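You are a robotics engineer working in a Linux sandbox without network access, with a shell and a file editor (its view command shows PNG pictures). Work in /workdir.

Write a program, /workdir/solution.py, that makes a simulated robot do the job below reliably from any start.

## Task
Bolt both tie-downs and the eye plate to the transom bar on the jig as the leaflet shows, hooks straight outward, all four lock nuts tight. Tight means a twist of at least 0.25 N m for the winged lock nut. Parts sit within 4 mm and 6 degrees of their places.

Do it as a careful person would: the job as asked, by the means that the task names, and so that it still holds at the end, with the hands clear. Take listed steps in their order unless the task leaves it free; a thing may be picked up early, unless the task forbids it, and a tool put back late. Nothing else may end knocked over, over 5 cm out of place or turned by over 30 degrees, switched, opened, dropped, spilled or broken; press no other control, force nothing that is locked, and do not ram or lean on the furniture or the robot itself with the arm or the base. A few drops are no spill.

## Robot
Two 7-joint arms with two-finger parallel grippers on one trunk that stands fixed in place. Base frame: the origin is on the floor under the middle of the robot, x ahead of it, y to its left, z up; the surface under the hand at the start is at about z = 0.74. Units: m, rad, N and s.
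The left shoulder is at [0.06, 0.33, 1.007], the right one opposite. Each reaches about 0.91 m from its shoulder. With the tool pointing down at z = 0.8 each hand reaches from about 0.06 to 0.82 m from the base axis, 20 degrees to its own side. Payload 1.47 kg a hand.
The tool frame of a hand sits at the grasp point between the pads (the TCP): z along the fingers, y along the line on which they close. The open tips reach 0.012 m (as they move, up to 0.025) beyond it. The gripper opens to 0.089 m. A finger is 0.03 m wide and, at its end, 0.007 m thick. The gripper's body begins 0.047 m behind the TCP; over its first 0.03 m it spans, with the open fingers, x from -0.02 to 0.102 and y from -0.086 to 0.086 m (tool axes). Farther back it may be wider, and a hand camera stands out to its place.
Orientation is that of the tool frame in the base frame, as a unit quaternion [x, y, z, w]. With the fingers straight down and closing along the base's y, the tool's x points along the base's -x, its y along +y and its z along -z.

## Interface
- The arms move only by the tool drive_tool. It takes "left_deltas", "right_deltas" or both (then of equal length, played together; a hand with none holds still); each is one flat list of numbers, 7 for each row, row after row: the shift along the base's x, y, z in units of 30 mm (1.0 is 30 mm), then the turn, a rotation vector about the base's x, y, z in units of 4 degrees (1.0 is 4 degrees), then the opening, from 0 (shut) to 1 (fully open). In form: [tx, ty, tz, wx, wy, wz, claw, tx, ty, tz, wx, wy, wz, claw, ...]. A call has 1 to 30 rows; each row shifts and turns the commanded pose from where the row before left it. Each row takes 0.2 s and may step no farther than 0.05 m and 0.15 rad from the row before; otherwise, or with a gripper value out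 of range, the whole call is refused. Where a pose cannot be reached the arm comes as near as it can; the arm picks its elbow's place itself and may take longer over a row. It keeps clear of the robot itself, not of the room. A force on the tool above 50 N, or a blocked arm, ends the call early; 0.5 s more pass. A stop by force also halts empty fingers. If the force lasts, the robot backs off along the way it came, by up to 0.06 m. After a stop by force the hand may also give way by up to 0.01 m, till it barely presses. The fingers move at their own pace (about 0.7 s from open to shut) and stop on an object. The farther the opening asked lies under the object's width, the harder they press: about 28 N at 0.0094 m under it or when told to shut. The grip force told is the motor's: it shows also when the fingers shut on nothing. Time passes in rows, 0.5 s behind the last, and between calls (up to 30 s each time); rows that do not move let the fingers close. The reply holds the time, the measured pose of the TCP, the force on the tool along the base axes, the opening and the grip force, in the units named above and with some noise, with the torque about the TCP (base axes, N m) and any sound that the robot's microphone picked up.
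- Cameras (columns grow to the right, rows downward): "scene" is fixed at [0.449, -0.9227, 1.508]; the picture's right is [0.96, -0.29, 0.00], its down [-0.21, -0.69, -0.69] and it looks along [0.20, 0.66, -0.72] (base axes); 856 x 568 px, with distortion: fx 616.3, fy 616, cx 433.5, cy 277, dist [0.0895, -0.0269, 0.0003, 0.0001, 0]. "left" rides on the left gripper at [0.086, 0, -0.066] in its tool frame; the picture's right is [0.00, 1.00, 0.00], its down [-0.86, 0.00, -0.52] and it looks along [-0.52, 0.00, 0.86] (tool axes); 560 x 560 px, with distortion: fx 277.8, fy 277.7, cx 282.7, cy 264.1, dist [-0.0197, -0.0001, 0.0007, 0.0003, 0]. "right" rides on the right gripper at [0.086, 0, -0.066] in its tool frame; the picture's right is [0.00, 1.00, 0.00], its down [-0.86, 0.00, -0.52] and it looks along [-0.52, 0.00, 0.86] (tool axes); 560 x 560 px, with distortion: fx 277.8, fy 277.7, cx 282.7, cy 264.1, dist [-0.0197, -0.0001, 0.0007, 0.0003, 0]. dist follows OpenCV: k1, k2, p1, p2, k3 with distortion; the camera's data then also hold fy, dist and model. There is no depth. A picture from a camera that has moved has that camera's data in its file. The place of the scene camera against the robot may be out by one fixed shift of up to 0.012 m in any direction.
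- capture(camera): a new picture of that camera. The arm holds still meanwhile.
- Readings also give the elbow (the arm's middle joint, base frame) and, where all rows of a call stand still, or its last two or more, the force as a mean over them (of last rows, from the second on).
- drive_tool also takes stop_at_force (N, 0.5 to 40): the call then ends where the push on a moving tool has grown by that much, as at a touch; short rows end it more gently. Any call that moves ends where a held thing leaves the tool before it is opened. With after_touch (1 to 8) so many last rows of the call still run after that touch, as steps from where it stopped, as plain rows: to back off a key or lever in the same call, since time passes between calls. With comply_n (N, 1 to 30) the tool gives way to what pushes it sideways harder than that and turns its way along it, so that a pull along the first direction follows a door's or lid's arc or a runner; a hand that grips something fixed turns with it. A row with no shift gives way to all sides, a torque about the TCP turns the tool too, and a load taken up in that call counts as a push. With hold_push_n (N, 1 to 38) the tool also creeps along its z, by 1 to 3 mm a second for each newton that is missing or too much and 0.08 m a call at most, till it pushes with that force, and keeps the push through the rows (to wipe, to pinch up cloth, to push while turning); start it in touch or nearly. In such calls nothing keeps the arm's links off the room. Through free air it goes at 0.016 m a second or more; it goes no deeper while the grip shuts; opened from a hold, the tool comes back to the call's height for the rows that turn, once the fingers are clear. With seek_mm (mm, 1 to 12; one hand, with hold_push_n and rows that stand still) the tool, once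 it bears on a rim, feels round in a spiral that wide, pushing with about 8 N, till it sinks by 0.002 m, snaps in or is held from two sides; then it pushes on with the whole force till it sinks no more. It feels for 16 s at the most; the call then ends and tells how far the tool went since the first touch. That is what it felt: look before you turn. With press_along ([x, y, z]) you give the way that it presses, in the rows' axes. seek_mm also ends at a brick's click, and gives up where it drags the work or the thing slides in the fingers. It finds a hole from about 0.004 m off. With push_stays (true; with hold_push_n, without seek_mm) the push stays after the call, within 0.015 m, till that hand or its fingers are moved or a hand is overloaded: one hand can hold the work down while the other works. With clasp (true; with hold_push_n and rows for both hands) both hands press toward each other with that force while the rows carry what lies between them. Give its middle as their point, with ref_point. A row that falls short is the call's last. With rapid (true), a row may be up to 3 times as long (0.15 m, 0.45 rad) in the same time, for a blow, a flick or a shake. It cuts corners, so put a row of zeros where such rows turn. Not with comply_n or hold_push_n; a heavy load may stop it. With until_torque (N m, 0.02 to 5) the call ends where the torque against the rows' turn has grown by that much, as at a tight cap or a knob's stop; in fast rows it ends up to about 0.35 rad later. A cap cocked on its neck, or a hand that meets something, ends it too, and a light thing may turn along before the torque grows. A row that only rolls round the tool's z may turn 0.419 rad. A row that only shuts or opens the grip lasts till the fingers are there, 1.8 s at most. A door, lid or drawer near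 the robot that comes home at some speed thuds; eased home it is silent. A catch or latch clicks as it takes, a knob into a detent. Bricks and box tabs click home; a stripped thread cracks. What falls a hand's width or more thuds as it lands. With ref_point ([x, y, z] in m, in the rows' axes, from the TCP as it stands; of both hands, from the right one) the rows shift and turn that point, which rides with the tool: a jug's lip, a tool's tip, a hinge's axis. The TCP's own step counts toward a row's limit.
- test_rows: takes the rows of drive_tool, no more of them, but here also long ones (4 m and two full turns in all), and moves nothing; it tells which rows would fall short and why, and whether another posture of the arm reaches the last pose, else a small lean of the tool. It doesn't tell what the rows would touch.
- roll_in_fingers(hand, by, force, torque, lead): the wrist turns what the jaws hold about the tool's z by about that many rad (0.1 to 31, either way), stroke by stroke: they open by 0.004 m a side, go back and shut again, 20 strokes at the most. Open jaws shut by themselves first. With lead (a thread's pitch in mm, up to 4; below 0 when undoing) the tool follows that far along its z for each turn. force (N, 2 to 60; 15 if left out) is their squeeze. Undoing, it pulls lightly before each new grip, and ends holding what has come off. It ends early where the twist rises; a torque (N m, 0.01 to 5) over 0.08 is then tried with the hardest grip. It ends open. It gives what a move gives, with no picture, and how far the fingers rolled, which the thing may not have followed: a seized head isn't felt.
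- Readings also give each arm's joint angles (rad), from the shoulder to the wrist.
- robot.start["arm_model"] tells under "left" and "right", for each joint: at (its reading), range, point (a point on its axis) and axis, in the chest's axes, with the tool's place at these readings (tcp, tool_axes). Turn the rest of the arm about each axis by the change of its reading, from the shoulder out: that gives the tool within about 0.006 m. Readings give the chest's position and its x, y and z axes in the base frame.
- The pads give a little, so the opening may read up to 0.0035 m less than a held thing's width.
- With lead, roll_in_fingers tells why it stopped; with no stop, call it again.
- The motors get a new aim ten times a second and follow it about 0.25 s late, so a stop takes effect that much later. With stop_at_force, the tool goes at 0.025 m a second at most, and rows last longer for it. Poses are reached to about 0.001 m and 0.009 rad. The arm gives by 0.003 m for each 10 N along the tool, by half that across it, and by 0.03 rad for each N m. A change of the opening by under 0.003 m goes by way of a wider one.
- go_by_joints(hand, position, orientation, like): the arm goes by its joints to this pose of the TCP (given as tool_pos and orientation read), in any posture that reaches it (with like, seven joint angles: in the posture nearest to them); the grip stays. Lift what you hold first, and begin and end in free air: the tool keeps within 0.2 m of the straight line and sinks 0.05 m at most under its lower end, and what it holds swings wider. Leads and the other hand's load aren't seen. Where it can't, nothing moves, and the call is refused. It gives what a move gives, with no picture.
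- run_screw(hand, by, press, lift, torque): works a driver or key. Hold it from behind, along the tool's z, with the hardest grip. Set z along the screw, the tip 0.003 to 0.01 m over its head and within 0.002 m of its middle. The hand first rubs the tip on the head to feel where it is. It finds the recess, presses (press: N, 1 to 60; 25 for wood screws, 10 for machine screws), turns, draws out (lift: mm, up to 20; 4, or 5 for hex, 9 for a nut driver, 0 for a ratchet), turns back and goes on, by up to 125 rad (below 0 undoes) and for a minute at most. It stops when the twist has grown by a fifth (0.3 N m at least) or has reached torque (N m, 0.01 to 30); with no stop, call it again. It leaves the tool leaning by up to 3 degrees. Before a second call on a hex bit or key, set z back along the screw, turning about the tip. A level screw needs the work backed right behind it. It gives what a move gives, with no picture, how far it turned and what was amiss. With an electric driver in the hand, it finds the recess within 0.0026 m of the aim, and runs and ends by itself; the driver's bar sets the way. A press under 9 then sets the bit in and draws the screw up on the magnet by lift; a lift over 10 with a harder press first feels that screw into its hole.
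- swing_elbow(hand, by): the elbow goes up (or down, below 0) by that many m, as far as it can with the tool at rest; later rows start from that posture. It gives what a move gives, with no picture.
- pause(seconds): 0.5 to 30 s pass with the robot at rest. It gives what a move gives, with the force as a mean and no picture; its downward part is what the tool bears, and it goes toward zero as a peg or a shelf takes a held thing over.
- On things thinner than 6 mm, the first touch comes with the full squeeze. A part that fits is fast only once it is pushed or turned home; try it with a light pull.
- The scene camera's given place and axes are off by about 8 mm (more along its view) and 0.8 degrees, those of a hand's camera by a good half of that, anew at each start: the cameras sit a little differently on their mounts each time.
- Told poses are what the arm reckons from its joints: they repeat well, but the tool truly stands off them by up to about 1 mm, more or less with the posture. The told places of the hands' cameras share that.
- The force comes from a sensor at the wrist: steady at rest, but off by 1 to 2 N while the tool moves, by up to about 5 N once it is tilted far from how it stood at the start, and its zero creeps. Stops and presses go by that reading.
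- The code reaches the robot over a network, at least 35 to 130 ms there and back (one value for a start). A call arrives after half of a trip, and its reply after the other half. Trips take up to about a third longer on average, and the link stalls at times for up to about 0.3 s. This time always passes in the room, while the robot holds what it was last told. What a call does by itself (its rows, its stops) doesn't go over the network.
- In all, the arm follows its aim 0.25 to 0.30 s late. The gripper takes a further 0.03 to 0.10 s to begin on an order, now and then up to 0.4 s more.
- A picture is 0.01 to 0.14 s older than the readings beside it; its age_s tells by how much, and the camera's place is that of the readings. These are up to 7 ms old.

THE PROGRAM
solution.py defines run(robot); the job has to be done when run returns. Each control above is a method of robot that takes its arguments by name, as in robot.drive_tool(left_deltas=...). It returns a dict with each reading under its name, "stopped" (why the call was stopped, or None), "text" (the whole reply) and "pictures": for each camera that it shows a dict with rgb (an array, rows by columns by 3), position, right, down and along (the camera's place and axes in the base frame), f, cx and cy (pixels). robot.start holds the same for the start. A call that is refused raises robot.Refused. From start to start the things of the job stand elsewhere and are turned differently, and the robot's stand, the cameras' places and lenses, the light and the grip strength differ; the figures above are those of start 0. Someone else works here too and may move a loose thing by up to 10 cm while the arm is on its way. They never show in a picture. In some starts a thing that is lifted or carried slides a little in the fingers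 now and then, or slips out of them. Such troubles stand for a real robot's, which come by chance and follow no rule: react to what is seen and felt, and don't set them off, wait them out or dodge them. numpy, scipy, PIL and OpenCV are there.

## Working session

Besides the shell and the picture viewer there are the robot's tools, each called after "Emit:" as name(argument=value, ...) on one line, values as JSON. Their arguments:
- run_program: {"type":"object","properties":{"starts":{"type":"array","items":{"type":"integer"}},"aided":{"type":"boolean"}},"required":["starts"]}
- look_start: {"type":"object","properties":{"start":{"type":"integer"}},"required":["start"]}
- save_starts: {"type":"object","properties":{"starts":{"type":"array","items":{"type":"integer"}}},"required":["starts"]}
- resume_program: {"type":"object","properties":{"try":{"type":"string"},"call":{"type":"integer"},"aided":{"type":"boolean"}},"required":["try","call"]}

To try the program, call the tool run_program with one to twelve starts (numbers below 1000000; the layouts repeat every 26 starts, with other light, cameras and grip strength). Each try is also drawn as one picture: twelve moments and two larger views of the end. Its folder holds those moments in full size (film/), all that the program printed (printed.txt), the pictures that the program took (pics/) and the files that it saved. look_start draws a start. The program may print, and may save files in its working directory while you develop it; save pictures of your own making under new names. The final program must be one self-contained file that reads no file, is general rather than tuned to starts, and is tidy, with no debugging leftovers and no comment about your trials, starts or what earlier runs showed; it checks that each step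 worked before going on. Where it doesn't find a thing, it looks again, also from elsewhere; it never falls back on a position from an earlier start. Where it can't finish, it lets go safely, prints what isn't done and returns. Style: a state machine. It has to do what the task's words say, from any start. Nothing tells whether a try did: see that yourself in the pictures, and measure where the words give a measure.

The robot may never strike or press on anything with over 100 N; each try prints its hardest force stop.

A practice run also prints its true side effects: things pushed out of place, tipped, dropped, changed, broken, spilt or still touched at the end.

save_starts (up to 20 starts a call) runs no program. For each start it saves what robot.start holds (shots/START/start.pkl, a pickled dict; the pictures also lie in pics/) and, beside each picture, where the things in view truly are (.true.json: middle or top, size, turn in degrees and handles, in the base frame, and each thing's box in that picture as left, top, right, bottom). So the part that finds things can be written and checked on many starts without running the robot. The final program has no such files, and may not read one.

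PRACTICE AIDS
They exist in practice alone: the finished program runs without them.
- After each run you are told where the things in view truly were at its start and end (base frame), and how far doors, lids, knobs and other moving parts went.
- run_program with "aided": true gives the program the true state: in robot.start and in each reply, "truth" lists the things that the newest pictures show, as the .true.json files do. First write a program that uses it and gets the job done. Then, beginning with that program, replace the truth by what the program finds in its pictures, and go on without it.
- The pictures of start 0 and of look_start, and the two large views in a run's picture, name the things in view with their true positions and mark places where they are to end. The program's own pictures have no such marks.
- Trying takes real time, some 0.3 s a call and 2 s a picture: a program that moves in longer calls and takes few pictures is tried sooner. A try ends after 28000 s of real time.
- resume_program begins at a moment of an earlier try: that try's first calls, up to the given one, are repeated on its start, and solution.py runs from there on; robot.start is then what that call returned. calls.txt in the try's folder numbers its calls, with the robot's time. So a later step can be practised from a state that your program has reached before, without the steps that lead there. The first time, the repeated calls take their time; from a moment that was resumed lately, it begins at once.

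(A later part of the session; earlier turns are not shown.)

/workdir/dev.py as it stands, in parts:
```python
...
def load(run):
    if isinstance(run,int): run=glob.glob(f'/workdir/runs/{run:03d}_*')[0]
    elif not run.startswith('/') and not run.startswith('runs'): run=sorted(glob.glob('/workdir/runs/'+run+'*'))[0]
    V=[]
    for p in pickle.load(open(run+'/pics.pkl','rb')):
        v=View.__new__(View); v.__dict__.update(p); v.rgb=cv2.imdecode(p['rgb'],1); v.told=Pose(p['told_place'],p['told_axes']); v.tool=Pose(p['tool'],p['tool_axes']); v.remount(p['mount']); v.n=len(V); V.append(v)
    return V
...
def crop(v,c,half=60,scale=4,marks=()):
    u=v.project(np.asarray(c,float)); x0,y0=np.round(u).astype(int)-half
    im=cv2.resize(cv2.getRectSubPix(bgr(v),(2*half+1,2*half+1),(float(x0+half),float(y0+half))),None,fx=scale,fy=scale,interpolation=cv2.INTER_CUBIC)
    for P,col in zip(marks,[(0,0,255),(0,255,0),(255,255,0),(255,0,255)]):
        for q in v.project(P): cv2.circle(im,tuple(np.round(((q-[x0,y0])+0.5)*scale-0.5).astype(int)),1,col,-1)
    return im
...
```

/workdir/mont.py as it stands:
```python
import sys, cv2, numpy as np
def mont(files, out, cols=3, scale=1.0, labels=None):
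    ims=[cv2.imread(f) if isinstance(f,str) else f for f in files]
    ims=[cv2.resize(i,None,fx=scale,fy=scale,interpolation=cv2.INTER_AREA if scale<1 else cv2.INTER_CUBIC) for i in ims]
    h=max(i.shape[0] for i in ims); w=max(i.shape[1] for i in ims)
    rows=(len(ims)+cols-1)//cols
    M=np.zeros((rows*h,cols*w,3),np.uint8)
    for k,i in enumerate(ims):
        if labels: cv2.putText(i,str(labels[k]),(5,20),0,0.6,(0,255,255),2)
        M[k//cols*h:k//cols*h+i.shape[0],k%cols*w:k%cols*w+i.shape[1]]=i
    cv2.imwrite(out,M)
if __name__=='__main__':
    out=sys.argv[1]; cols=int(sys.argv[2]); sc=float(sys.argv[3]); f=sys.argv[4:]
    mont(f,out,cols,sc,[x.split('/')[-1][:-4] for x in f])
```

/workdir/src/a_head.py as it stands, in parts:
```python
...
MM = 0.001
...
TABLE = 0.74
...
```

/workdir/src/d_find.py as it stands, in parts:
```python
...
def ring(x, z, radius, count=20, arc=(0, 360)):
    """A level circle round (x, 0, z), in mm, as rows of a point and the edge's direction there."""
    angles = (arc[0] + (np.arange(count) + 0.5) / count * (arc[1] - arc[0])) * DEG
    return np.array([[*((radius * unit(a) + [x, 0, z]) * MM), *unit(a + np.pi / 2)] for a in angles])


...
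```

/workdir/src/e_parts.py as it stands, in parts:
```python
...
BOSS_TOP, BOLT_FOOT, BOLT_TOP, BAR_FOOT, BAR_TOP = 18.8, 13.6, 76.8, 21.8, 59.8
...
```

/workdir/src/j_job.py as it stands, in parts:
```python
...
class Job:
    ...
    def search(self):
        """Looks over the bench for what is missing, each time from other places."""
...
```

```bash
cd /workdir; awk '/----- wide washer/{c++} c>=1' runs/030_start159/log.txt | grep -v -E "stage|pinpoint|candidate" | cut -c1-170 | sed -n 22,110p; cat p.out | cut -c1-250
```

```text
[190 361s] check bolt [ 4.87 -1.97  0.  ] 0.59 
[192 364s] check bolt [-1.43 -0.22  0.  ] 0.83 
[194 367s] check wide washer [-0.72  0.15  0.  ] 0.00 0.89 
[194 367s] ----- wide washer 1 right (-1.9 1.6 23.9 y-40.0 t30.0) 0.90 (736.3 -162.5 759.8 y30.0 t0.0)
[199 380s] hover (666.6 180.0 759.0 y86.2 t0.0) (667.1 180.0 759.0 y86.2 t0.0) 0.83 
[202 384s] down [ 0.39  0.24 -0.88]
[203 385s] grip 31.70 32.00 [0.1 0.  0. ] 16.1
[204 387s] lifted 31.70 
[206 392s] seat [ 0.17 -0.24  0.  ] 1.00
[206 392s] in hand [-1.78 -0.36  0.  ] 0.18 0.55
[210 397s] above False [-0.09 -0.04 58.9 ] 
[211 403s] touch [ 0.11  0.66 22.6 ] 25.00 [0.1 0.2 0.5]
[215 408s] check bolt [-0.63 -0.56  0.  ] 0.76 
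[217 410s] check wide washer [-0.3  -0.57  0.  ] 0.00 1.00 
[217 410s] ----- wide washer 2 left (1.9 1.6 23.9 y-140.0 t30.0) 1.07 (736.3 -66.5 759.8 y130.0 t0.0)
[222 420s] hover (669.9 229.9 759.0 y86.2 t0.0) (669.3 230.2 759.0 y86.2 t0.0) 0.69 
[225 425s] down [-0.01 -0.03 -0.38]
[226 426s] grip 31.70 32.00 [ 1.4 -0.9 -1.3] 16.3
[227 428s] lifted 31.70 
[229 432s] seat [-1.9 -0.4  0. ] 1.00
[229 432s] in hand [ 1.32 -0.75  0.  ] 0.05 0.65
[233 437s] above False [-0.21 -0.16 59.68] 
[234 442s] touch [ 0.09  0.04 22.48] 25.00 [ 1.1 -0.4 -1.3]
[238 448s] check bolt [-2.01 -0.01  0.  ] 0.77 
[240 450s] check wide washer [-1.64  0.22  0.  ] 0.00 0.77 
[240 450s] ----- wide washer 0 right (3.4 -2.0 29.4 y-30.0 t20.0) 2.52 (736.4 -234.5 759.8 y30.0 t0.0)
[245 463s] hover (690.2 14.0 740.0 y36.6 t0.0) (690.4 14.2 740.0 y36.6 t0.0) 0.71 
[248 468s] down [-0.44  0.07  1.2 ]
[250 469s] grip 28.30 32.00 [-0.1 -0.1  0.5] 0.2
[250 469s] SETBACK PICK the fingers did not close on the wide washer
[252 472s] recover False (690.4 14.2 740.0 y36.6 t0.0) 
[260 489s] found wide washer (690.4 14.2 740.0 y36.6 t0.0) (689.9 14.0 740.0 y28.9 t0.0) 0.97
[260 489s] located wide washer (690.4 14.2 740.0 y36.6 t0.0) (689.9 14.0 740.0 y28.9 t0.0) 0 
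[260 489s] ----- wide washer 0 right (3.4 -2.0 29.4 y-30.0 t20.0) 2.53 (736.4 -234.5 759.8 y30.0 t0.0)
[264 503s] hover (689.9 14.0 740.0 y28.9 t0.0) (690.4 14.0 740.0 y28.9 t0.0) 0.67 
[268 509s] down [0.36 0.56 0.9 ]
[270 511s] grip 28.80 32.00 [-0.6  0.2  2.6] 0.2
[270 511s] SETBACK PICK the fingers did not close on the wide washer
[272 514s] recover False (690.4 14.0 740.0 y28.9 t0.0) 
[280 531s] found wide washer (690.4 14.0 740.0 y28.9 t0.0) (689.9 14.0 740.0 y37.5 t0.0) 0.97
[280 531s] located wide washer (690.4 14.0 740.0 y28.9 t0.0) (689.9 14.0 740.0 y37.5 t0.0) 0 
[280 531s] ----- wide washer 0 right (3.4 -2.0 29.4 y-30.0 t20.0) 2.53 (736.4 -234.5 759.8 y30.0 t0.0)
[283 545s] resync [2.21 1.5  1.13] [-0.19  0.07  0.15]
[285 546s] hover (689.9 14.0 740.0 y37.5 t0.0) (690.4 14.0 740.0 y37.5 t0.0) 0.70 
[289 552s] down [-0.19 -0.34  1.4 ]
[291 554s] grip 29.30 32.00 [ 0.1 -1.2  2.3] 0.0
[291 554s] SETBACK PICK the fingers did not close on the wide washer
[293 557s] recover False (690.4 14.0 740.0 y37.5 t0.0) 
[301 574s] found wide washer (690.4 14.0 740.0 y37.5 t0.0) (689.7 13.9 740.0 y45.9 t0.0) 0.97
[301 574s] located wide washer (690.4 14.0 740.0 y37.5 t0.0) (689.7 13.9 740.0 y45.9 t0.0) 0 
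[301 574s] ----- wide washer 0 right (3.0 -2.5 29.4 y-40.0 t20.0) 2.49 (736.4 -234.5 759.8 y40.0 t0.0)
[305 588s] hover (689.7 13.9 740.0 y45.9 t0.0) (690.5 14.0 740.0 y45.9 t0.0) 0.72 
[309 594s] down [-0.65 -0.03  0.8 ]
[311 597s] grip 29.50 32.00 [-0.1 -1.6  2.8] 0.9
[311 597s] SETBACK PICK the fingers did not close on the wide washer
[313 599s] recover False (690.5 14.0 740.0 y45.9 t0.0) 
[321 616s] found wide washer (690.5 14.0 740.0 y45.9 t0.0) (689.9 13.9 740.0 y54.5 t0.0) 0.97
[321 616s] located wide washer (690.5 14.0 740.0 y45.9 t0.0) (689.9 13.9 740.0 y54.5 t0.0) 0 
[321 616s] ----- wide washer 0 right (2.5 -3.0 29.4 y-50.0 t20.0) 2.50 (736.4 -234.5 759.8 y50.0 t0.0)
[325 630s] hover (689.9 13.9 740.0 y54.5 t0.0) (690.2 14.0 740.0 y54.5 t0.0) 0.72 
[329 636s] down [-0.82  0.38  0.7 ]
[331 638s] grip 28.80 32.00 [-0.2 -1.7  3. ] 0.7
[331 638s] SETBACK PICK the fingers did not close on the wide washer
[333 641s] recover False (690.2 14.0 740.0 y54.5 t0.0) 
[341 658s] found wide washer (690.2 14.0 740.0 y54.5 t0.0) (689.9 13.9 740.0 y63.2 t0.0) 0.97
[341 658s] located wide washer (690.2 14.0 740.0 y54.5 t0.0) (689.9 13.9 740.0 y63.2 t0.0) 0 
[341 658s] ----- wide washer 0 right (2.0 -3.4 29.4 y-60.0 t20.0) 2.51 (736.4 -234.5 759.8 y60.0 t0.0)
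[344 672s] resync [1.23 2.01 1.3 ] [0.24 0.18 0.07]
[346 673s] hover (689.9 13.9 740.0 y63.2 t0.0) (690.2 14.1 740.0 y63.2 t0.0) 0.72 
[350 679s] down [-0.38 -0.07  0.6 ]
[352 681s] grip 29.30 32.00 [-0.8 -2.   3.3] 0.9
[352 681s] SETBACK PICK the fingers did not close on the wide washer
[354 684s] recover False (690.2 14.1 740.0 y63.2 t0.0) 
[362 700s] found wide washer (690.2 14.1 740.0 y63.2 t0.0) (690.0 13.9 740.0 y56.2 t0.0) 0.97
[362 700s] located wide washer (690.2 14.1 740.0 y63.2 t0.0) (690.0 13.9 740.0 y56.2 t0.0) 0 
[362 700s] ----- wide washer 0 right (2.5 -3.0 29.4 y-50.0 t20.0) 2.49 (736.4 -234.5 759.8 y50.0 t0.0)
[366 714s] hover (690.0 13.9 740.0 y56.2 t0.0) (690.3 14.0 740.0 y56.2 t0.0) 0.80 
[370 720s] down [-0.01  0.75  0.9 ]
[372 723s] grip 28.80 32.00 [-0.5 -1.6  2.7] 0.8
[372 723s] SETBACK PICK the fingers did not close on the wide washer
[374 726s] recover False (690.3 14.0 740.0 y56.2 t0.0) 
[382 742s] found wide washer (690.3 14.0 740.0 y56.2 t0.0) (689.9 13.8 740.0 y48.5 t0.0) 0.97
[382 742s] located wide washer (690.3 14.0 740.0 y56.2 t0.0) (689.9 13.8 740.0 y48.5 t0.0) 0 
[382 742s] ----- wide washer 0 right (2.5 -3.0 29.4 y-50.0 t20.0) 2.53 (736.4 -234.5 759.8 y50.0 t0.0)
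[385 756s] resync [0.98 1.04 0.36] [ 0.57  0.03 -0.43]
[387 757s] hover (689.9 13.8 740.0 y48.5 t0.0) (690.1 14.3 740.0 y48.5 t0.0) 0.85 
[391 764s] down [ 0.27 -0.18  0.8 ]
[393 766s] grip 29.30 32.00 [0.2 1.1 2.7] 0.8
[393 766s] SETBACK PICK the fingers did not close on the wide washer
 1 | bol [eye]r0:1>[win]r45:9>[bar]l28/15:16>l20:0 l20:0 l20:0 r20:0 | wid l20:0 l20:1 l20:0 l30:2 | bar l28:2 | eye r20:0 | tie l20:1 r0:3>r0:3 | gol r20:3 r20:3 l20:3 r20:3 | win r0:1 r0:2 l0:3 r20:4 37s
 0 | bol [win]r20:3>[bar]r28/15:12>l20:0 l20:0 r20:0 r20:0 | wid r20:0 r20:0 l20:1 l20:1 | bar r20:2 | eye r30:1 | tie l0:2 r30:4>r0:2 | gol l20:3 l20:3 r20:3 r20:3 | win r0:1 r10:2 r10:2 r30:7>r0:1 42s
 2 | bol [bar]lD45:17>r20:0 r20:0 r20:0 r20:0 | wid r20:0 r20:0 l20:0 l20:1 | bar l28:7 | eye r30:3 | tie l0:2 r20:4>r0:2 | gol r20:3 l20:3 l20:3 r20:3 | win r0:1 r0:2 r10:2 r20:6 36s
 3 | bol [eye]r20:1>[bar]rD45:28>[tie]r30:5>[bar]r20/15:10>l20:0 r20:0 r20:0 r20:0 | wid r20:0 l20:1 r30:1 l30:1 | bar r20:2 | eye r20:0 | tie r30:2 l10/8:5>l30:2 | gol r20:3 r20:3 r20:3 r20:3 | win r0:1 r10:2 r20:3 r15:8>l20:4 42s
 4 | bol [win]r30:4>[win]r0:2>[bar]l28/15:8>l20:0 l20:0 l20:0 l20:0 | wid l20:0 l20:0 l20:1 l20:1 | bar l28:2 | eye r20:0 | tie l10:1 r40:5>r0:1 | gol l20:3 l20:3 l20:3 l20:3 | win r0:1 r10:2 l10:3 l45:6>l0:1 57s
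 5 | bol [win]r0:1>[bar]r20/15:12>l20:0 l20:0 r20:0 r20:0 | wid r20:0 r20:0 r20:0 l20:0 | bar r0:1 | eye r30:3 | tie l10:3>l10:2 r20:4>r0:2 | gol l20:3 r20:3 r20:3 r20:3 | win r0:1 r0:1 r10:2 r20:5 46s
 7 | bol [win]r0:2>r20:0 r20:0 l20:0 l20:0 | wid l20:0 l20:1 r20:1 l20:1 | bar r35/6:12 | eye r20:1 | tie l0:1 r20:4>r0:2 | gol r20:3 l20:3 r20:3 r20:3 | win r0:2 r0:2 r10:2 l30:7>l0:1 204s
 6 | bol [win]r0:1>[bar]rD45:18>r20:0 r20:0 r20:0 r20:0 | wid l20:0 l20:1 r20:1 l20:1 | bar l28:3 | eye r20:0 | tie l0:2 r10:3>r0:2 | gol r20:3 l20:3 l20:3 r20:3 | win r0:1 r0:1 r10:3 l10:5 216s
 9 | bol [tie]l10/8:4>[win]r15:5>[bar]rD45:15>r20:0 r20:0 r20:0 r20:0 | wid l20:0 l20:1 l30:2 l40:2 | bar l28:5 | eye r10:1 | tie l10:1 r20:4>r0:2 | gol r20:3 l20:3 l20:3 r20:3 | win r0:2 r0:2 l0:2 r10:4 146s
 8 | bol [tie]l0:3>[win]r0:0>[win]r0:2>[win]r0:1>[bar]lD45:14>r20:0 r20:0 r20:0 r20:0 | wid r20:0 l20:1 l20:1 r20:0 | bar r28:4 | eye r30:5 | tie l0:1 r20:4>r0:2 | gol l20:3 l20:3 r20:3 r20:3 | win r0:1 r10:2 r10:2 r10:2 174s
10 | bol l20:0 l20:0 r20:0 r20:0 | wid r20:0 r20:0 l20:1 l20:1 | bar r28/6:8 | eye r30:3 | tie r10:2 l30:5>l0:3 | gol r20:3 r20:3 r20:3 r20:3 | win r0:2 r10:2 r10:2 r0:5 60s
11 | bol [gol]r20:1>[win]r0:1>[win]r10:3>[bar]rD45:15>r20:0 r20:0 r20:0 r20:0 | wid r20:0 l20:0 l20:1 r20:0 | bar l28:2 | eye r15:2>r20:0 | tie l0:1 r20:4>r0:3 | gol l20:3 r20:3 r20:3 r30:4 | win r0:1 r0:2 r20:4 r15:5>l0:1 73s
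12 | bol [win]r0:2>[bar]lD45:19>r20:0 r20:0 r20:0 l20:0 | wid l20:0 l20:0 l20:0 l20:0 | bar l35/6:7 | eye r20:1 | tie r20:3>r0:2 l30:5>l0:1 | gol l20:3 l20:3 l20:3 l20:3 | win l0:1 l0:1 r0:2 r10:3 48s
13 | bol [bar]rD45:43>[bar]r20/15:11>r20:0 r20:0 r20:0 l20:0 | wid l20:0 l20:1 r30:1 l40:2 | bar r28:2 | eye r20:1 | tie l30:4 r20:4>r0:2 | gol l20:3 r20:3 r20:3 r20:3 | win r10:2 r20:4 r0:5>l20:3 r45:7>r10:2 48s
14 | bol [tie]r0:6>[tie]l10:2>[win]r0:3>[bar]r35/15:11>r20:0 l20:0 l20:0 r20:0 | wid l20:0 l20:1 l20:1 r30:2 | bar r20:2 | eye r20:1 | tie l0:1 r0:3 | gol r20:3 r20:3 r20:3 r20:3 | win r0:2 r10:3 l0:4 l45:6>r0:1 56s
15 | bol [eye]r20:2>[bar]rD45:30>[bar]r20/15:10>l20:0 r20:0 r20:0 r20:0 | wid r20:0 r20:0 l20:0 r30:1 | bar r28:2 | eye r20:0 | tie r10:3>r0:3 l10:4>l30:2 | gol r20:3 r20:3 r20:3 r20:3 | win r0:1 r10:2 r20:6 r45:11>r20:4 57s
16 | bol r20:0 r20:0 r20:0 l20:0 | wid l20:0 l20:0 l20:1 l20:1 | bar l35/6:9 | eye r15:1>r20:0 | tie r0:2 l0:2 | gol l20:3 l20:3 l20:3 l20:3 | win r0:2 r20:6 r45:9>r10:2 r20:5>l0:1 46s
17 | bol [tie]l0:4>[bar]rD45:16>r20:0 r20:0 r20:0 r20:0 | wid r20:0 l20:0 r20:1 l20:1 | bar l28:7 | eye r20:0 | tie l0:1 r10:3>r0:2 | gol l20:3 l20:3 r20:3 r20:3 | win r0:1 r0:1 l20:3 r15:7>r0:1 62s
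18 | bol [eye]r20:1>[win]r0:2>[bar]lD45:15>r20:0 r20:0 r20:0 r20:0 | wid l20:0 l20:1 l30:1 l40:2 | bar r28:6 | eye r20:0 | tie r30:5>r0:2 l20/28:10>l20:1 | gol l20:3 r20:3 r30:4 r30:5 | win l0:1 r10:2 r10:2 r0:2 91s
20 | bol [win]l0:4>r20:0 r20:0 r20:0 l20:0 | wid l20:0 l20:0 l20:1 l20:1 | bar l35/6:6 | eye r20:0 | tie l30:2 r40:3 | gol l20:3 l20:3 r20:3 l20:3 | win r0:1 l0:1 l0:1 r10:2 57s
19 | bol [eye]r0:3>[win]r0:1>[win]r20:4>[bar]r28/15:9>r20:0 r20:0 r20:0 r20:0 | wid r20:0 r20:0 l20:0 l20:1 | bar r0:0 | eye r20:0 | tie l40:3 r20:5>r0:2 | gol r20:3 l20:3 l20:3 r20:3 | win r0:1 r10:2 l10:2 r10:2 108s
21 | bol [win]r0:2>[bar]r35/15:26>l20:0 l20:0 r20:0 r20:0 | wid l20:0 r20:0 l20:0 r30:1 | bar r28:5 | eye r15:3>r20:0 | tie l10:1 r20:4>r0:2 | gol r20:3 r20:3 l20:3 l20:3 | win l10:2 r10:2 r20:4 r0:4>l20:3 85s
22 | bol [tie]l0:3>[win]r0:1>[bar]r20/11:7>l20:0 l20:0 l20:0 r20:0 | wid r20:0 l20:0 l20:1 l20:1 | bar r20:1 | eye r40:3 | tie l0:1 r10:3>r0:2 | gol r20:3 r20:3 r20:3 r20:3 | win r0:1 r0:2 l0:2 r10:2 101s
23 | bol [win]r0:1>[win]r0:2>[win]r10:3>[bar]rD45:16>r20:0 r20:0 r20:0 r20:0 | wid r20:0 l20:1 l20:0 r20:1 | bar r28:3 | eye r50:9>r20:0 | tie l30:6 r40:6>r0:1 | gol r20:3 r20:3 r20:3 r20:3 | win r0:1 r0:1 r0:2 r20:5 84s
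24 | bol [eye]r20:1>[bar]rD45:30>[eye]r20:1>[bar]r28/15:9>r20:0 r20:0 r20:0 r20:0 | wid r20:0 r20:0 r20:0 r20:0 | bar r28:2 | eye r20:0 | tie r40/8:6>r0:2 l0/8:5>l40:2 | gol r20:3 r20:3 r20:3 r20:3 | win r0:1 r0:1 r20:4 r20:4 100s
25 | bol [tie]l0:2>[eye]r0:2>[bar]rD45:14>l20:0 l20:0 l20:0 r20:0 | wid r20:0 l20:0 l20:1 l20:1 | bar r28:4 | eye r20:0 | tie l0:1 r0:3 | gol r20:3 l20:3 r20:3 r20:3 | win r0:1 l10:2 r10:3 r30:6>r0:1 52s
```

```bash
cd /workdir; awk '/----- wide washer/{c++} c>=2' runs/030_start160/log.txt | grep -v -E "pinpoint" | cut -c1-170 | head -50; grep -h WRIGGLE runs/030_*/log.txt | awk '{print $4,$5,$6}' | tr '\n' ';'
```

```text
[198 390s] ----- wide washer 2 left (1.2 -0.7 23.9 y-30.0 t20.0) 0.27 (685.3 83.0 759.8 y30.0 t0.0)
[200 396s] resync [-2.21 -2.28  1.63] [-0.11 -0.43  0.17]
[202 397s] hover (586.1 430.7 759.0 y69.7 t0.0) (585.8 430.6 759.0 y69.7 t0.0) 0.87 
[205 402s] down [ 0.25  0.32 -0.29]
[206 403s] grip 31.70 32.00 [ 0.6 -0.1  0.7] 12.0
[207 405s] lifted 31.70 
[209 409s] seat [-0.91 -0.1   0.  ] 1.00
[209 409s] in hand [ 2.6  -0.65  0.  ] 0.22 0.51
[211 412s]   stage 5.00 [0.75 0.19 0.3 ] [-0.13 -0.13  0.11]
[212 414s]   stage 2.50 [0.75 0.39 0.1 ] [-0.13 -0.13  0.11]
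[213 415s]   stage 0.00 [-0.3   0.04  0.59] [ 0.23 -0.01  0.06]
[213 415s] above False [-0.3   0.04 59.59] 
[214 416s]   stopped: stopped in row 5 (left hand): the held thing left the tool; the commanded pose is now the measured one
[214 416s] SETBACK INSERT the part has slipped out of the fingers
[216 419s] recover False (683.9 82.3 813.2 y30.0 t0.2) 
[218 421s] check bolt [-1.08  0.04  0.  ] 0.65 
[220 423s] check wide washer [2.01 1.67 0.  ] 0.00 0.44 
[222 426s] check wide washer [-0.05 -2.24  0.  ] 0.00 0.35 
[224 432s] check wide washer [1.86 0.72 0.  ] 0.00 0.33 
[224 432s] UNCONFIRMED wide washer 0.44
[232 446s]   nook (586.1 430.7 759.0 y69.7 t0.0) 0.00
[232 446s]   candidate (724.9 131.7 744.9 y0.0 t20.0) 0.92
[232 446s] found wide washer (684.4 82.9 759.8 y30.0 t0.0) (724.9 131.7 744.9 y0.0 t20.0) 0.92
[232 446s] SETBACK CHECK the wide washer is not on its seat
[240 472s] resync [-2.45 -0.58 -0.74] [ 0.23 -0.02  0.16]
[242 473s]   candidate (725.0 131.9 744.9 y-21.2 t20.0) 0.94
[242 473s] found wide washer (724.9 131.7 744.9 y0.0 t20.0) (725.0 131.9 744.9 y-21.2 t20.0) 0.94
[242 473s] located wide washer (724.9 131.7 744.9 y0.0 t20.0) (725.0 131.9 744.9 y-21.2 t20.0) 1 
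[256 503s]   candidate (704.9 341.4 740.0 y29.4 t0.0) 0.93
[256 503s] found bar (704.9 341.4 740.0 y-150.3 t0.0) (705.1 341.6 740.0 y-150.5 t0.0) 0.93
[256 503s]   candidate (577.4 407.2 740.0 y69.8 t0.0) 0.75
[256 503s] found rack of wide washers (577.4 407.2 740.0 y69.7 t0.0) (578.1 407.8 740.0 y69.8 t0.0) 0.75
[256 503s]   candidate (549.7 -53.1 740.0 y96.4 t0.0) 0.82
[256 503s] found rack of gold washers (549.7 -53.1 740.0 y96.7 t0.0) (549.2 -52.9 740.0 y96.5 t0.0) 0.82
[256 503s]   candidate (577.2 -372.1 740.0 y24.5 t0.0) 0.90
[256 503s] found eye plate (577.2 -372.1 740.0 y24.3 t0.0) (577.3 -371.9 740.0 y24.3 t0.0) 0.90
[256 503s]   candidate (792.7 -389.7 740.0 y9.0 t0.0) 0.96
[256 503s] found tie-down (792.7 -389.7 740.0 y11.7 t0.0) (792.8 -389.6 740.0 y11.6 t0.0) 0.96
[256 503s]   candidate (828.4 539.0 740.0 y-139.5 t0.0) 0.89
[256 503s] found tie-down (828.4 539.0 740.0 y-138.7 t0.0) (828.2 538.8 740.0 y-138.7 t0.0) 0.89
[256 503s]   candidate (619.1 -162.8 740.0 y22.5 t0.0) 0.74
[256 503s] found wing nut (620.4 -162.8 740.0 y21.7 t0.0) (620.0 -163.0 740.0 y21.7 t0.0) 0.74
[256 503s]   candidate (611.8 2.6 740.0 y157.5 t0.0) 0.74
[256 503s] found wing nut (610.5 2.6 740.0 y153.4 t0.0) (612.5 2.5 740.0 y154.6 t0.0) 0.74
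[256 503s]   candidate (509.7 -209.9 740.0 y33.8 t0.0) 0.66
[256 503s] found wing nut (509.7 -209.9 740.0 y32.4 t0.0) (510.4 -210.3 740.0 y32.7 t0.0) 0.66
[256 503s]   candidate (744.4 -298.7 740.0 y0.0 t0.0) 0.82
[256 503s] found wing nut (745.7 -298.7 740.0 y0.0 t0.0) (743.9 -298.5 740.0 y-0.7 t0.0) 0.82
[256 503s] SETBACK CHOOSE no way is left to mount the wide washer
0 4.80 4.10;0 5.10 0.20;0 4.50 4.00;0 3.80 0.40;0 4.00 0.40;0 6.10 5.00;9 6.10 5.60;-9 6.10 5.20;0 6.10 1.20;0 5.20 4.10;9 5.20 4.60;-9 5.20 4.60;0 5.20 0.30;0 4.10 0.70;0 5.10 4.30;0 4.30 3.90;0 4.20 0.40;0 4.50 0.10;0 4.20 0.20;0 4.60 5.70;0 4.40 4.50;0 3.70 3.90;0 3.60 0.10;0 3.50 -0.10;0 4.70 0.70;0 4.30 0.70;0 4.40 0.30;
```

```bash
cd /workdir; awk '/----- wide washer/{c++} c>=1' runs/030_start159/log.txt | grep -v -E "stage|pinpoint|candidate" | cut -c1-170 | sed -n 1,16p; for s in 163 170 178; do echo == $s; awk '/----- gold/{c++} /----- wing nut [0-9]/{c=0} c>=1' runs/030_start$s/log.txt | grep -E "\-----|seat |in hand|MISS|grip|check|hover|above" | cut -c1-130 | sed 's/^\[\([0-9]*\) [0-9]*s\]/\1/' | awk '/-----/{if(m)printf "%s",b; b="";m=0} /MISS/{m=1} {b=b $0 "\n"} END{if(m)printf "%s",b}' | grep -v "above False"; done
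```

```text
[146 278s] ----- wide washer 0 right (1.3 -0.5 23.9 y-20.0 t20.0) 0.52 (736.4 -234.5 759.8 y20.0 t0.0)
[149 283s] hover (663.3 130.1 759.0 y86.2 t0.0) (663.6 130.0 759.0 y86.2 t0.0) 0.87 
[152 288s] down [-0.75 -0.45  0.21]
[153 289s] grip 30.70 32.00 [-0.2 -0.4  1.3] 13.5
[154 291s] lifted 30.70 
[155 294s]   stopped: stopped in row 13 (right hand): the held thing left the tool; the commanded pose is now the measured one
[155 294s] SETBACK ALIGN the part has slipped out of the fingers
[157 296s] recover False (686.9 -98.3 836.2 y45.2 t2.7) 
[158 300s] resync [-4.58 -2.09 -0.54] [ 0.23  0.27 -0.21]
[166 313s]   nook (664.1 129.7 759.0 y86.2 t0.0) 0.29
[166 313s] found wide washer (686.9 -98.3 836.2 y45.2 t2.7) (690.2 14.0 740.0 y36.6 t0.0) 0.98
[166 313s] located wide washer (686.9 -98.3 836.2 y45.2 t2.7) (690.2 14.0 740.0 y36.6 t0.0) 0 
[166 313s] ----- wide washer 3 left (0.9 -1.0 23.9 y-50.0 t20.0) 0.57 (736.2 5.5 759.8 y40.0 t0.0)
[171 331s] hover (673.1 279.8 759.0 y86.2 t0.0) (672.9 279.7 759.0 y86.2 t0.0) 0.82 
[174 336s] down [ 0.16  0.07 -0.09]
[175 337s] grip 30.70 32.00 [ 0.2 -0.4 -0.6] 13.9
== 163
442 ----- gold washer 1 right (-0.4 -1.1 24.2 y-110.0 t20.0) 2.89 (685.3 -113.3 802.8 y130.0 t0.0)
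445 hover (569.3 -229.3 759.0 y87.9 t0.0) (569.5 -230.2 759.0 y87.9 t0.0) 0.88 
449 grip 24.50 24.00 [0.6 0.9 0.3] 16.0
452 seat [0.17 0.01 0.  ] 1.00
452 in hand [-1.56  0.37  0.  ] 0.10 0.67
458 MISS gold washer 11.30
461 seat [0.26 0.14 0.  ] 1.00
461 in hand [-0.04 -0.05  0.  ] 0.55 0.64
467 MISS gold washer 11.70
473 MISS gold washer 12.80
485 check gold washer [ 0.49 -0.12  0.  ] 0.00 0.62 
== 170
468 ----- gold washer 3 right (0.9 -0.8 24.2 y-40.0 t20.0) 2.79 (685.3 103.5 802.8 y69.9 t0.0)
471 hover (573.8 -54.5 759.0 y69.1 t0.0) (573.8 -55.0 759.0 y69.1 t0.0) 0.82 
475 grip 24.40 24.00 [ 0.5 -0.6  0.1] 16.7
478 seat [ 0.69 -2.95  0.  ] 0.77
480 seat [ 0.71 -3.23  0.  ] 0.77
482 seat [ 0.87 -3.07  0.  ] 0.70
482 in hand [-2.16  0.55  0.  ] 0.48 0.64
487 MISS gold washer 13.49
490 seat [ 0.8  -3.09  0.  ] 0.75
492 seat [ 0.83 -2.96  0.  ] 0.80
494 seat [ 0.7  -2.59  0.  ] 0.73
494 in hand [-2.63 -0.18  0.  ] 0.33 0.88
499 MISS gold washer 12.70
507 MISS gold washer 12.70
513 MISS gold washer 12.40
521 MISS gold washer 10.10
527 MISS gold washer 12.50
534 MISS gold washer 12.50
545 check gold washer [ 0.52 -0.38  0.  ] 0.00 0.78 
545 ----- gold washer 2 right (1.1 -0.4 24.2 y-20.0 t20.0) 2.84 (685.2 31.5 802.8 y49.9 t0.0)
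548 hover (558.5 -94.7 759.0 y69.1 t0.0) (558.0 -94.7 759.0 y69.1 t0.0) 0.75 
552 grip 23.20 24.00 [ 0.7 -0.4 -0.1] 16.8
555 seat [ 1.1  -2.25  0.  ] 0.59
557 seat [ 0.85 -2.35  0.  ] 0.71
559 seat [ 0.68 -2.43  0.  ] 0.69
559 in hand [-1.92  0.71  0.  ] 0.08 0.72
564 MISS gold washer 16.60
567 seat [ 0.95 -2.08  0.  ] 0.52
569 seat [ 0.41 -1.01  0.  ] 0.62
571 seat [ 0.94 -2.33  0.  ] 0.71
571 in hand [ 0.02 -0.1   0.  ] 0.13 0.80
580 check gold washer [-0.57 -1.41  0.  ] 0.00 0.62 
580 ----- gold washer 1 right (1.2 -0.2 24.2 y-10.0 t20.0) 2.92 (685.1 -64.5 802.8 y29.9 t0.0)
583 hover (543.1 -134.8 759.0 y69.1 t0.0) (542.4 -135.1 759.0 y69.1 t0.0) 0.68 
587 grip 23.90 24.00 [ 0.7 -0.4 -0.2] 16.1
590 seat [ 0.75 -2.36  0.  ] 0.56
592 seat [ 0.87 -2.48  0.  ] 0.70
594 seat [ 0.3  -2.38  0.  ] 0.56
594 in hand [0.26 0.56 0.  ] 0.02 0.56
599 MISS gold washer 13.90
602 seat [ 0.44 -2.44  0.  ] 0.61
604 seat [ 0.57 -2.42  0.  ] 0.69
606 seat [ 0.43 -2.56  0.  ] 0.75
606 in hand [-0.46 -0.23  0.  ] 0.03 0.64
612 MISS gold washer 11.90
618 MISS gold washer 13.70
624 MISS gold washer 13.20
634 check gold washer [ 0.59 -0.35  0.  ] 0.00 0.81 
== 178
454 ----- gold washer 2 right (1.1 -0.4 24.2 y-20.0 t20.0) 2.93 (685.2 -17.6 802.8 y49.9 t0.0)
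457 hover (590.8 -141.1 759.0 y78.1 t0.0) (590.5 -139.8 759.0 y78.1 t0.0) 0.65 
461 grip 23.20 24.00 [-0.6 -0.1  0.5] 12.1
464 seat [-0.93  1.07  0.  ] 0.61
466 seat [-1.3   0.97  0.  ] 0.65
468 seat [-1.05  0.95  0.  ] 0.57
468 in hand [0.29 0.1  0.  ] 0.36 0.60
476 MISS gold washer 11.70
479 seat [-1.33  1.16  0.  ] 0.59
481 seat [-0.21  0.11  0.  ] 0.94
481 in hand [0.14 0.24 0.  ] 0.20 0.57
490 check gold washer [-0.71 -0.5   0.  ] 0.00 0.68 
```

```bash
cd /workdir; export OMP_NUM_THREADS=1; cat > t14.py <<'E'
from dev import *
ims=[]
for run,calls,y in (('030_start170',(478,480,482,555,559,590),(103.5,103.5,103.5,31.5,31.5,-64.5)),('030_start163',(452,),(-113.3,)),('030_start178',(464,),(-17.6,))):
    V=load(run)
    for c,yy in zip(calls,y):
        v=[v for v in V if v.call==c][0]; ctr=np.array([0.6848,yy*MM+(0.0 if run[-3:]=='163' else 0.0012 if run[-3:]=='170' else 0),TABLE+BOLT_TOP*MM])
        ims.append(crop(v,ctr,30,5,[ctr+ring(0,0,3.4,16)[:,:3]]))
cv2.imwrite('view/b.png',np.vstack([np.hstack(ims[:4]),np.hstack(ims[4:])]))
E
python3 t14.py
```

```text
(no output)
```

View /workdir/view/b.png

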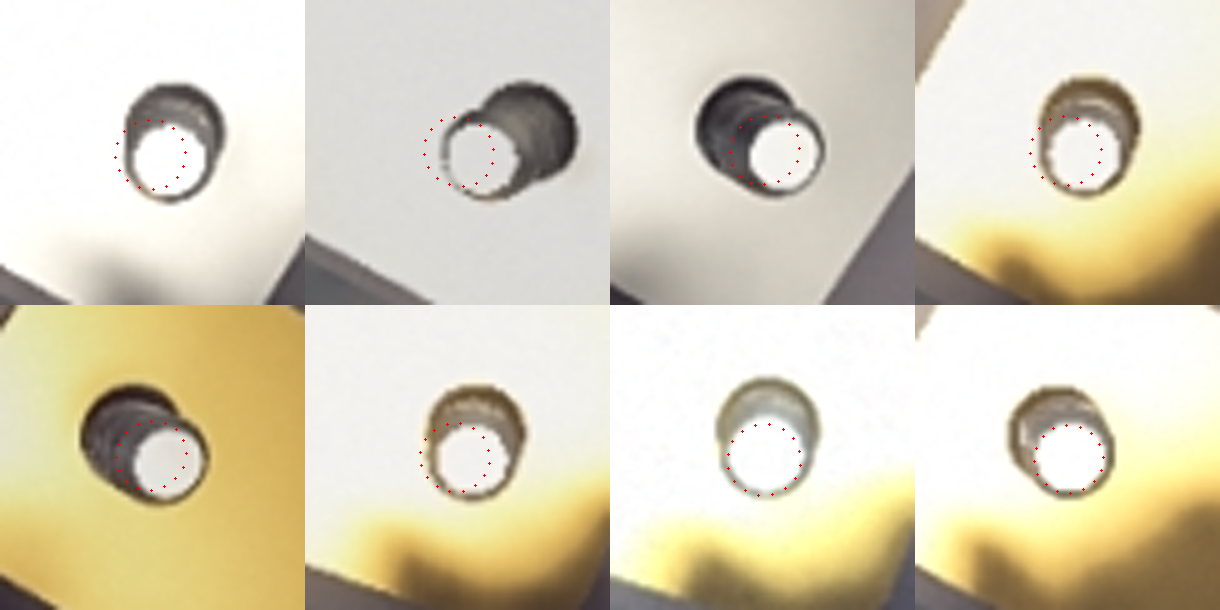

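```bash
cd /workdir; awk '/----- bar 0/{c++} /----- wing nut [0-9]/{d++} c>=1 && d<3' runs/030_start170/log.txt | grep -E "\-----|seat |pinpoint|check" | cut -c1-130 | sed 's/^\[\([0-9]*\) [0-9]*s\]/\1/' | head -90
```

```text
352 ----- bar 0 right (-1.5 0.0 30.9 y0.0 t10.0) 0.91 (685.1 -16.5 761.8 y89.9 t0.0)
362   pinpoint [ 0.15 -2.58  0.  ] [0.07 0.74 0.  ] 64 190
362 seat [ 0.15 -2.58  0.  ] 0.29
364   pinpoint [-0.38 -2.94  0.  ] [-0.15  0.12  0.  ] 64 272
364 seat [-0.38 -2.94  0.  ] 0.48
366 seat [0. 0. 0.] 0.00
377 check bar [ 0.02 -2.13  0.  ] -0.13 0.62 
377 ----- eye plate 0 left (0.0 5.4 37.3 y-90.0 t30.0) 0.63 (685.1 -16.5 799.8 y89.9 t0.0)
389   pinpoint [0.16 1.7  0.  ] [-0.1  -0.03  0.  ] 32 78
389 seat [0.07 1.67 0.  ] 0.94
399 check eye plate [1.29 2.09 0.  ] -0.13 1.00 
399 ----- tie-down 1 left (93.0 0.0 31.6 y180.0 t0.0) 0.62 (685.3 103.5 799.8 y89.9 t0.0)
410   pinpoint [0.25 2.25 0.  ] [-0.03  0.01  0.  ] 16 40
410 seat [0.22 2.26 0.  ] 1.00
420 check tie-down [0.98 2.17 0.  ] 0.07 0.98 
434 ----- tie-down None right (93.0 0.0 31.6 y0.0 t0.0) 2.87 (670.8 -428.7 740.0 y59.9 t0.0)
447 ----- tie-down 0 right (93.0 0.0 31.6 y180.0 t0.0) 2.05 (685.0 -136.5 799.8 y-90.1 t0.0)
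458   pinpoint [-0.02 -0.7   0.  ] [-0.14 -0.19  0.  ] 16 40
458 seat [-0.16 -0.89  0.  ] 0.88
468 check tie-down [ 0.37 -1.33  0.  ] -0.13 1.00 
468 ----- gold washer 3 right (0.9 -0.8 24.2 y-40.0 t20.0) 2.79 (685.3 103.5 802.8 y69.9 t0.0)
471   pinpoint [ 0.08 -0.45  0.  ] [-0.07 -0.04  0.  ] 40 92
478   pinpoint [ 0.69 -2.95  0.  ] [-0.38  1.17  0.  ] 16 74
478 seat [ 0.69 -2.95  0.  ] 0.77
480   pinpoint [ 0.71 -3.23  0.  ] [-0.46  0.63  0.  ] 16 74
480 seat [ 0.71 -3.23  0.  ] 0.77
482   pinpoint [ 0.87 -3.07  0.  ] [-0.54  1.7   0.  ] 16 70
482 seat [ 0.87 -3.07  0.  ] 0.70
490   pinpoint [ 0.8  -3.09  0.  ] [-0.37  1.09  0.  ] 16 74
490 seat [ 0.8  -3.09  0.  ] 0.75
492   pinpoint [ 0.83 -2.96  0.  ] [-0.28  0.47  0.  ] 16 74
492 seat [ 0.83 -2.96  0.  ] 0.80
494   pinpoint [ 0.7  -2.59  0.  ] [-0.43  1.04  0.  ] 16 71
494 seat [ 0.7  -2.59  0.  ] 0.73
545 check gold washer [ 0.52 -0.38  0.  ] 0.00 0.78 
545 ----- gold washer 2 right (1.1 -0.4 24.2 y-20.0 t20.0) 2.84 (685.2 31.5 802.8 y49.9 t0.0)
548   pinpoint [-0.4   0.01  0.  ] [-0.04 -0.06  0.  ] 40 98
555   pinpoint [ 1.1  -2.25  0.  ] [-0.46  0.61  0.  ] 16 67
555 seat [ 1.1  -2.25  0.  ] 0.59
557   pinpoint [ 0.85 -2.35  0.  ] [-0.28 -0.04  0.  ] 16 69
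557 seat [ 0.85 -2.35  0.  ] 0.71
559   pinpoint [ 0.68 -2.43  0.  ] [-0.75  1.45  0.  ] 16 62
559 seat [ 0.68 -2.43  0.  ] 0.69
567   pinpoint [ 0.95 -2.08  0.  ] [0.22 0.51 0.  ] 16 67
567 seat [ 0.95 -2.08  0.  ] 0.52
569   pinpoint [ 1.03 -2.18  0.  ] [-0.63  1.17  0.  ] 16 62
569 seat [ 0.41 -1.01  0.  ] 0.62
571   pinpoint [ 0.94 -2.33  0.  ] [-0.8   0.35  0.  ] 16 69
571 seat [ 0.94 -2.33  0.  ] 0.71
580 check gold washer [-0.57 -1.41  0.  ] 0.00 0.62 
580 ----- gold washer 1 right (1.2 -0.2 24.2 y-10.0 t20.0) 2.92 (685.1 -64.5 802.8 y29.9 t0.0)
583   pinpoint [-0.61 -0.25  0.  ] [-0.09 -0.01  0.  ] 40 98
590   pinpoint [ 0.75 -2.36  0.  ] [0.02 0.75 0.  ] 16 65
590 seat [ 0.75 -2.36  0.  ] 0.56
592   pinpoint [ 0.87 -2.48  0.  ] [ 0.21 -0.68  0.  ] 16 67
592 seat [ 0.87 -2.48  0.  ] 0.70
594   pinpoint [ 0.3  -2.38  0.  ] [-0.22  1.57  0.  ] 16 60
594 seat [ 0.3  -2.38  0.  ] 0.56
602   pinpoint [ 0.44 -2.44  0.  ] [-0.41  0.74  0.  ] 16 65
602 seat [ 0.44 -2.44  0.  ] 0.61
604   pinpoint [ 0.57 -2.42  0.  ] [-0.1  -0.23  0.  ] 16 68
604 seat [ 0.57 -2.42  0.  ] 0.69
606   pinpoint [ 0.43 -2.56  0.  ] [-0.61  2.05  0.  ] 16 60
606 seat [ 0.43 -2.56  0.  ] 0.75
634 check gold washer [ 0.59 -0.35  0.  ] 0.00 0.81 
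634 ----- gold washer 0 right (-0.0 -1.2 24.2 y-90.0 t20.0) 2.93 (685.0 -136.5 802.8 y109.9 t0.0)
637   pinpoint [ 0.13 -0.69  0.  ] [-0.01 -0.03  0.  ] 40 92
644   pinpoint [0.53 0.03 0.  ] [-0.67 -0.49  0.  ] 16 76
644 seat [-0.14 -0.46  0.  ] 1.00
656 check gold washer [ 0.08 -0.67  0.  ] 0.00 0.78 
656 ----- wing nut 0 right (0.0 0.0 29.5 y0.0 t0.0) 1.68 (685.0 -136.5 804.8 y49.9 t0.0)
666   pinpoint [ 0.68 -0.41  0.  ] [-1.01 -0.56  0.  ] 16 109
666 seat [-0.33 -0.97  0.  ] 0.75
668   pinpoint [ 0.72 -0.31  0.  ] [-0.6  -0.41  0.  ] 16 104
668 seat [ 0.12 -0.72  0.  ] 0.69
670   pinpoint [ 0.22 -0.37  0.  ] [-0.16 -0.35  0.  ] 16 109
670 seat [ 0.06 -0.71  0.  ] 0.94
727 ----- wing nut 2 right (-0.7 0.0 30.0 y180.0 t10.0) 3.15 (685.2 31.5 804.8 y-110.1 t0.0)
737   pinpoint [ 0.06 -0.2   0.  ] [ 0.   -0.28  0.  ] 16 100
737 seat [ 0.06 -0.48  0.  ] 1.00
```

```bash
cd /workdir; cat > t15.py <<'E'
import glob,re,numpy as np
np.set_printoptions(precision=1,suppress=True,linewidth=150)
def vec(s): return np.array(s.split(),float)
R=[]
for f in sorted(glob.glob('runs/0[2][0-9]_start*/log.txt')):
    if int(f[5:8])<22: continue
    L=open(f).read().split('\n')
    J=[vec(m.group(1)) for l in L if (m:=re.search(r'check bolt.*TRUE\[(.*?)\] y\S+ t[01]$',l))]
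    J=[j for j in J if np.abs(j).max()<3]
    if len(J)<3: continue
    J=np.median(J,0); cur=None
    for l in L:
        if m:=re.search(r'----- (.*?) (None|\d) (\w+) \(.*? y(\S+) t(\S+)\) \S+ \(.*? y(\S+) ',l):
            cur=dict(k=m.group(1),h=np.radians(float(m.group(4))+float(m.group(6))),f=f[5:17],c=None,s=np.zeros(3),tilt=m.group(5)) if 'washer' in m.group(1) else None
        if not cur: continue
        if (m:=re.search(r'\] seat \[(.*?)\] ([\d.]+)',l)) and float(m.group(2))>.5: cur['s']=vec(m.group(1))
        if m:=re.search(r'grip (\S+) \S+ \[.*\] (\S+)',l): cur['w']=float(m.group(1)); cur['F']=float(m.group(2))
        if m:=re.search(r'in hand \[(.*?)\] \S+ (\S+)',l): cur['c']=vec(m.group(1)); cur['sup']=float(m.group(2))
        if (m:=re.search(r'above \w+ \[(.*?)\] TRUE\[(.*?)\] y\S+ t(\d+)',l)) and cur['c'] is not None:
            e=cur['s']+vec(m.group(2))-J; h=cur['h']; ex=e[0]*np.cos(h)+e[1]*np.sin(h); ey=-e[0]*np.sin(h)+e[1]*np.cos(h)
            c=cur['c']*(cur['sup']>0.3)
            R.append((cur['k'][:4],cur['f'],cur['sup'],c[0],c[1],ex,ey,ex+c[0],ey+c[1],vec(m.group(2))[2],int(m.group(3)),cur['w'])); cur=None
for k in('wide','gold'):
    A=np.array([r[2:] for r in R if r[0]==k]); print(k,len(A),'corr mean/sd',A[:,1:3].mean(0),A[:,1:3].std(0),'after',A[:,3:5].mean(0),A[:,3:5].std(0),'before',A[:,5:7].mean(0),A[:,5:7].std(0))
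    print(' sup',np.percentile(A[:,0],[5,25,50,75,95])*10)
    for r in R:
        if r[0]==k and (abs(r[3])>1.3 or abs(r[5])>1.3 or abs(r[6])>1.3): print('  ',r[1],f'sup {r[2]:.2f} corr',np.array(r[3:5]),'after',np.array(r[5:7]),'before',np.array(r[7:9]),'z',r[9],'t',r[10],'w',r[11])
E
python3 t15.py
```

```text
wide 40 corr mean/sd [ 0.4 -0.5] [0.9 0.6] after [-0.5 -0. ] [0.9 1.3] before [-0.1 -0.5] [0.7 0.9]
 sup [4.7 5.5 5.8 6.6 7.2]
   029_start133 sup 0.61 corr [0.8 0.4] after [-0.6 -1.8] before [ 0.2 -1.4] z 0.9 t 2 w 30.4
   029_start133 sup 0.52 corr [-0.6  0.1] after [ 0.1 -1.7] before [-0.4 -1.6] z -0.4 t 1 w 31.6
   029_start139 sup 0.55 corr [-0.5 -1.1] after [-1.3  1.7] before [-1.8  0.6] z 0.2 t 0 w 30.4
   029_start139 sup 0.68 corr [-0.  -1.4] after [-1.6  2.1] before [-1.6  0.7] z -0.1 t 3 w 30.4
   029_start139 sup 0.68 corr [ 1.2 -1.1] after [-0.9  2.2] before [0.3 1.1] z 1.7 t 1 w 31.6
   029_start139 sup 0.79 corr [ 1.8 -1.2] after [-1.9  2.4] before [-0.1  1.1] z 1.7 t 2 w 31.9
   029_start141 sup 0.56 corr [1.6 0.2] after [-1.  -0.4] before [ 0.6 -0.2] z 0.6 t 1 w 30.8
   029_start141 sup 0.68 corr [ 1.8 -0.2] after [-1.6 -1.1] before [ 0.2 -1.3] z 0.7 t 0 w 30.8
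   029_start145 sup 0.60 corr [1.4 0.1] after [-0.9 -1.5] before [ 0.5 -1.3] z 0.3 t 0 w 31.2
   029_start145 sup 0.60 corr [1.1 0.1] after [-0.7 -1.9] before [ 0.4 -1.8] z 0.3 t 1 w 31.2
   029_start147 sup 0.57 corr [0.1 0.1] after [-1.5 -0.2] before [-1.4 -0.1] z 0.5 t 1 w 31.2
   029_start147 sup 0.60 corr [1.2 0.1] after [-2.1  0.6] before [-0.9  0.7] z -0.1 t 0 w 31.2
   029_start148 sup 0.55 corr [ 1.1 -1.2] after [-1.3  2. ] before [-0.2  0.8] z -0.1 t 1 w 31.6
   029_start148 sup 0.70 corr [ 1.8 -1.1] after [-1.3  1.3] before [0.5 0.2] z 0.7 t 2 w 31.6
   029_start148 sup 0.72 corr [ 1.1 -1.1] after [-1.3  0.6] before [-0.2 -0.5] z 0.2 t 0 w 30.7
   029_start152 sup 0.66 corr [1.7 0.4] after [-0.6 -2.3] before [ 1.1 -1.9] z 0.3 t 0 w 31.6
   029_start152 sup 0.68 corr [1.3 0.5] after [-0.6 -2.3] before [ 0.7 -1.8] z 0.3 t 0 w 31.6
   029_start153 sup 0.40 corr [-0.4  0.2] after [-1.1 -2. ] before [-1.5 -1.8] z 0.7 t 1 w 30.4
   029_start153 sup 0.48 corr [0.4 0.2] after [-0.6 -1.4] before [-0.2 -1.2] z 0.3 t 1 w 31.5
   029_start155 sup 0.55 corr [-0.1 -1.2] after [-0.7  2. ] before [-0.9  0.9] z -0.3 t 1 w 30.7
gold 33 corr mean/sd [-0.2 -0.2] [0.9 0.4] after [-0.  -0.3] [1.3 1.1] before [-0.2 -0.5] [1.1 0.8]
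 sup [4.7 5.9 6.5 6.9 7.7]
   029_start139 sup 0.67 corr [-0.9  0.2] after [ 4.1 -2.2] before [ 3.3 -2. ] z 0.3 t 1 w 23.2
   029_start143 sup 0.66 corr [-0.8 -0.5] after [2.3 0.6] before [1.4 0.1] z 0.7 t 1 w 24.0
   029_start143 sup 0.80 corr [-0.5  0.1] after [ 0.4 -1.5] before [-0.  -1.4] z 0.4 t 1 w 23.5
   029_start145 sup 0.64 corr [1.1 0.1] after [-1.7 -2.2] before [-0.5 -2.1] z 0.1 t 0 w 23.1
   029_start145 sup 0.50 corr [0.9 0. ] after [-1.5 -2. ] before [-0.6 -2. ] z -0.1 t 2 w 23.1
   029_start145 sup 0.63 corr [-0.   0.1] after [-1.7 -1.4] before [-1.7 -1.2] z -0.2 t 0 w 24.0
   029_start147 sup 0.56 corr [0.1 0.1] after [ 0.4 -1.7] before [ 0.6 -1.6] z -0.1 t 2 w 24.0
   029_start147 sup 0.64 corr [-1.4  0.3] after [-0.7 -1.1] before [-2.1 -0.7] z -0.4 t 1 w 23.1
   029_start147 sup 0.72 corr [-1.1  0.1] after [2.  0.6] before [0.9 0.7] z -0.9 t 4 w 23.1
   029_start148 sup 0.68 corr [ 0.7 -1.3] after [-0.6  2.1] before [0.2 0.8] z 0.6 t 2 w 24.0
   029_start148 sup 0.71 corr [-1.1 -0.1] after [1.7 0.2] before [0.6 0. ] z 0.1 t 1 w 23.6
   029_start153 sup 0.65 corr [ 0.4 -0.5] after [-1.4 -0.2] before [-1.  -0.7] z -0.6 t 1 w 24.5
   029_start153 sup 0.46 corr [ 0.7 -0.7] after [-1.8  0.2] before [-1.1 -0.5] z -0.3 t 0 w 23.4
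   029_start155 sup 0.63 corr [-3.4  0.1] after [ 1.3 -0.3] before [-2.1 -0.2] z -0.2 t 2 w 23.3
   029_start155 sup 0.75 corr [ 0.2 -1.1] after [-0.1  2.2] before [0.1 1. ] z 0.6 t 2 w 24.1
   029_start155 sup 0.61 corr [-1.1  0.1] after [ 1.9 -0.1] before [ 0.8 -0. ] z 0.1 t 0 w 23.3
```

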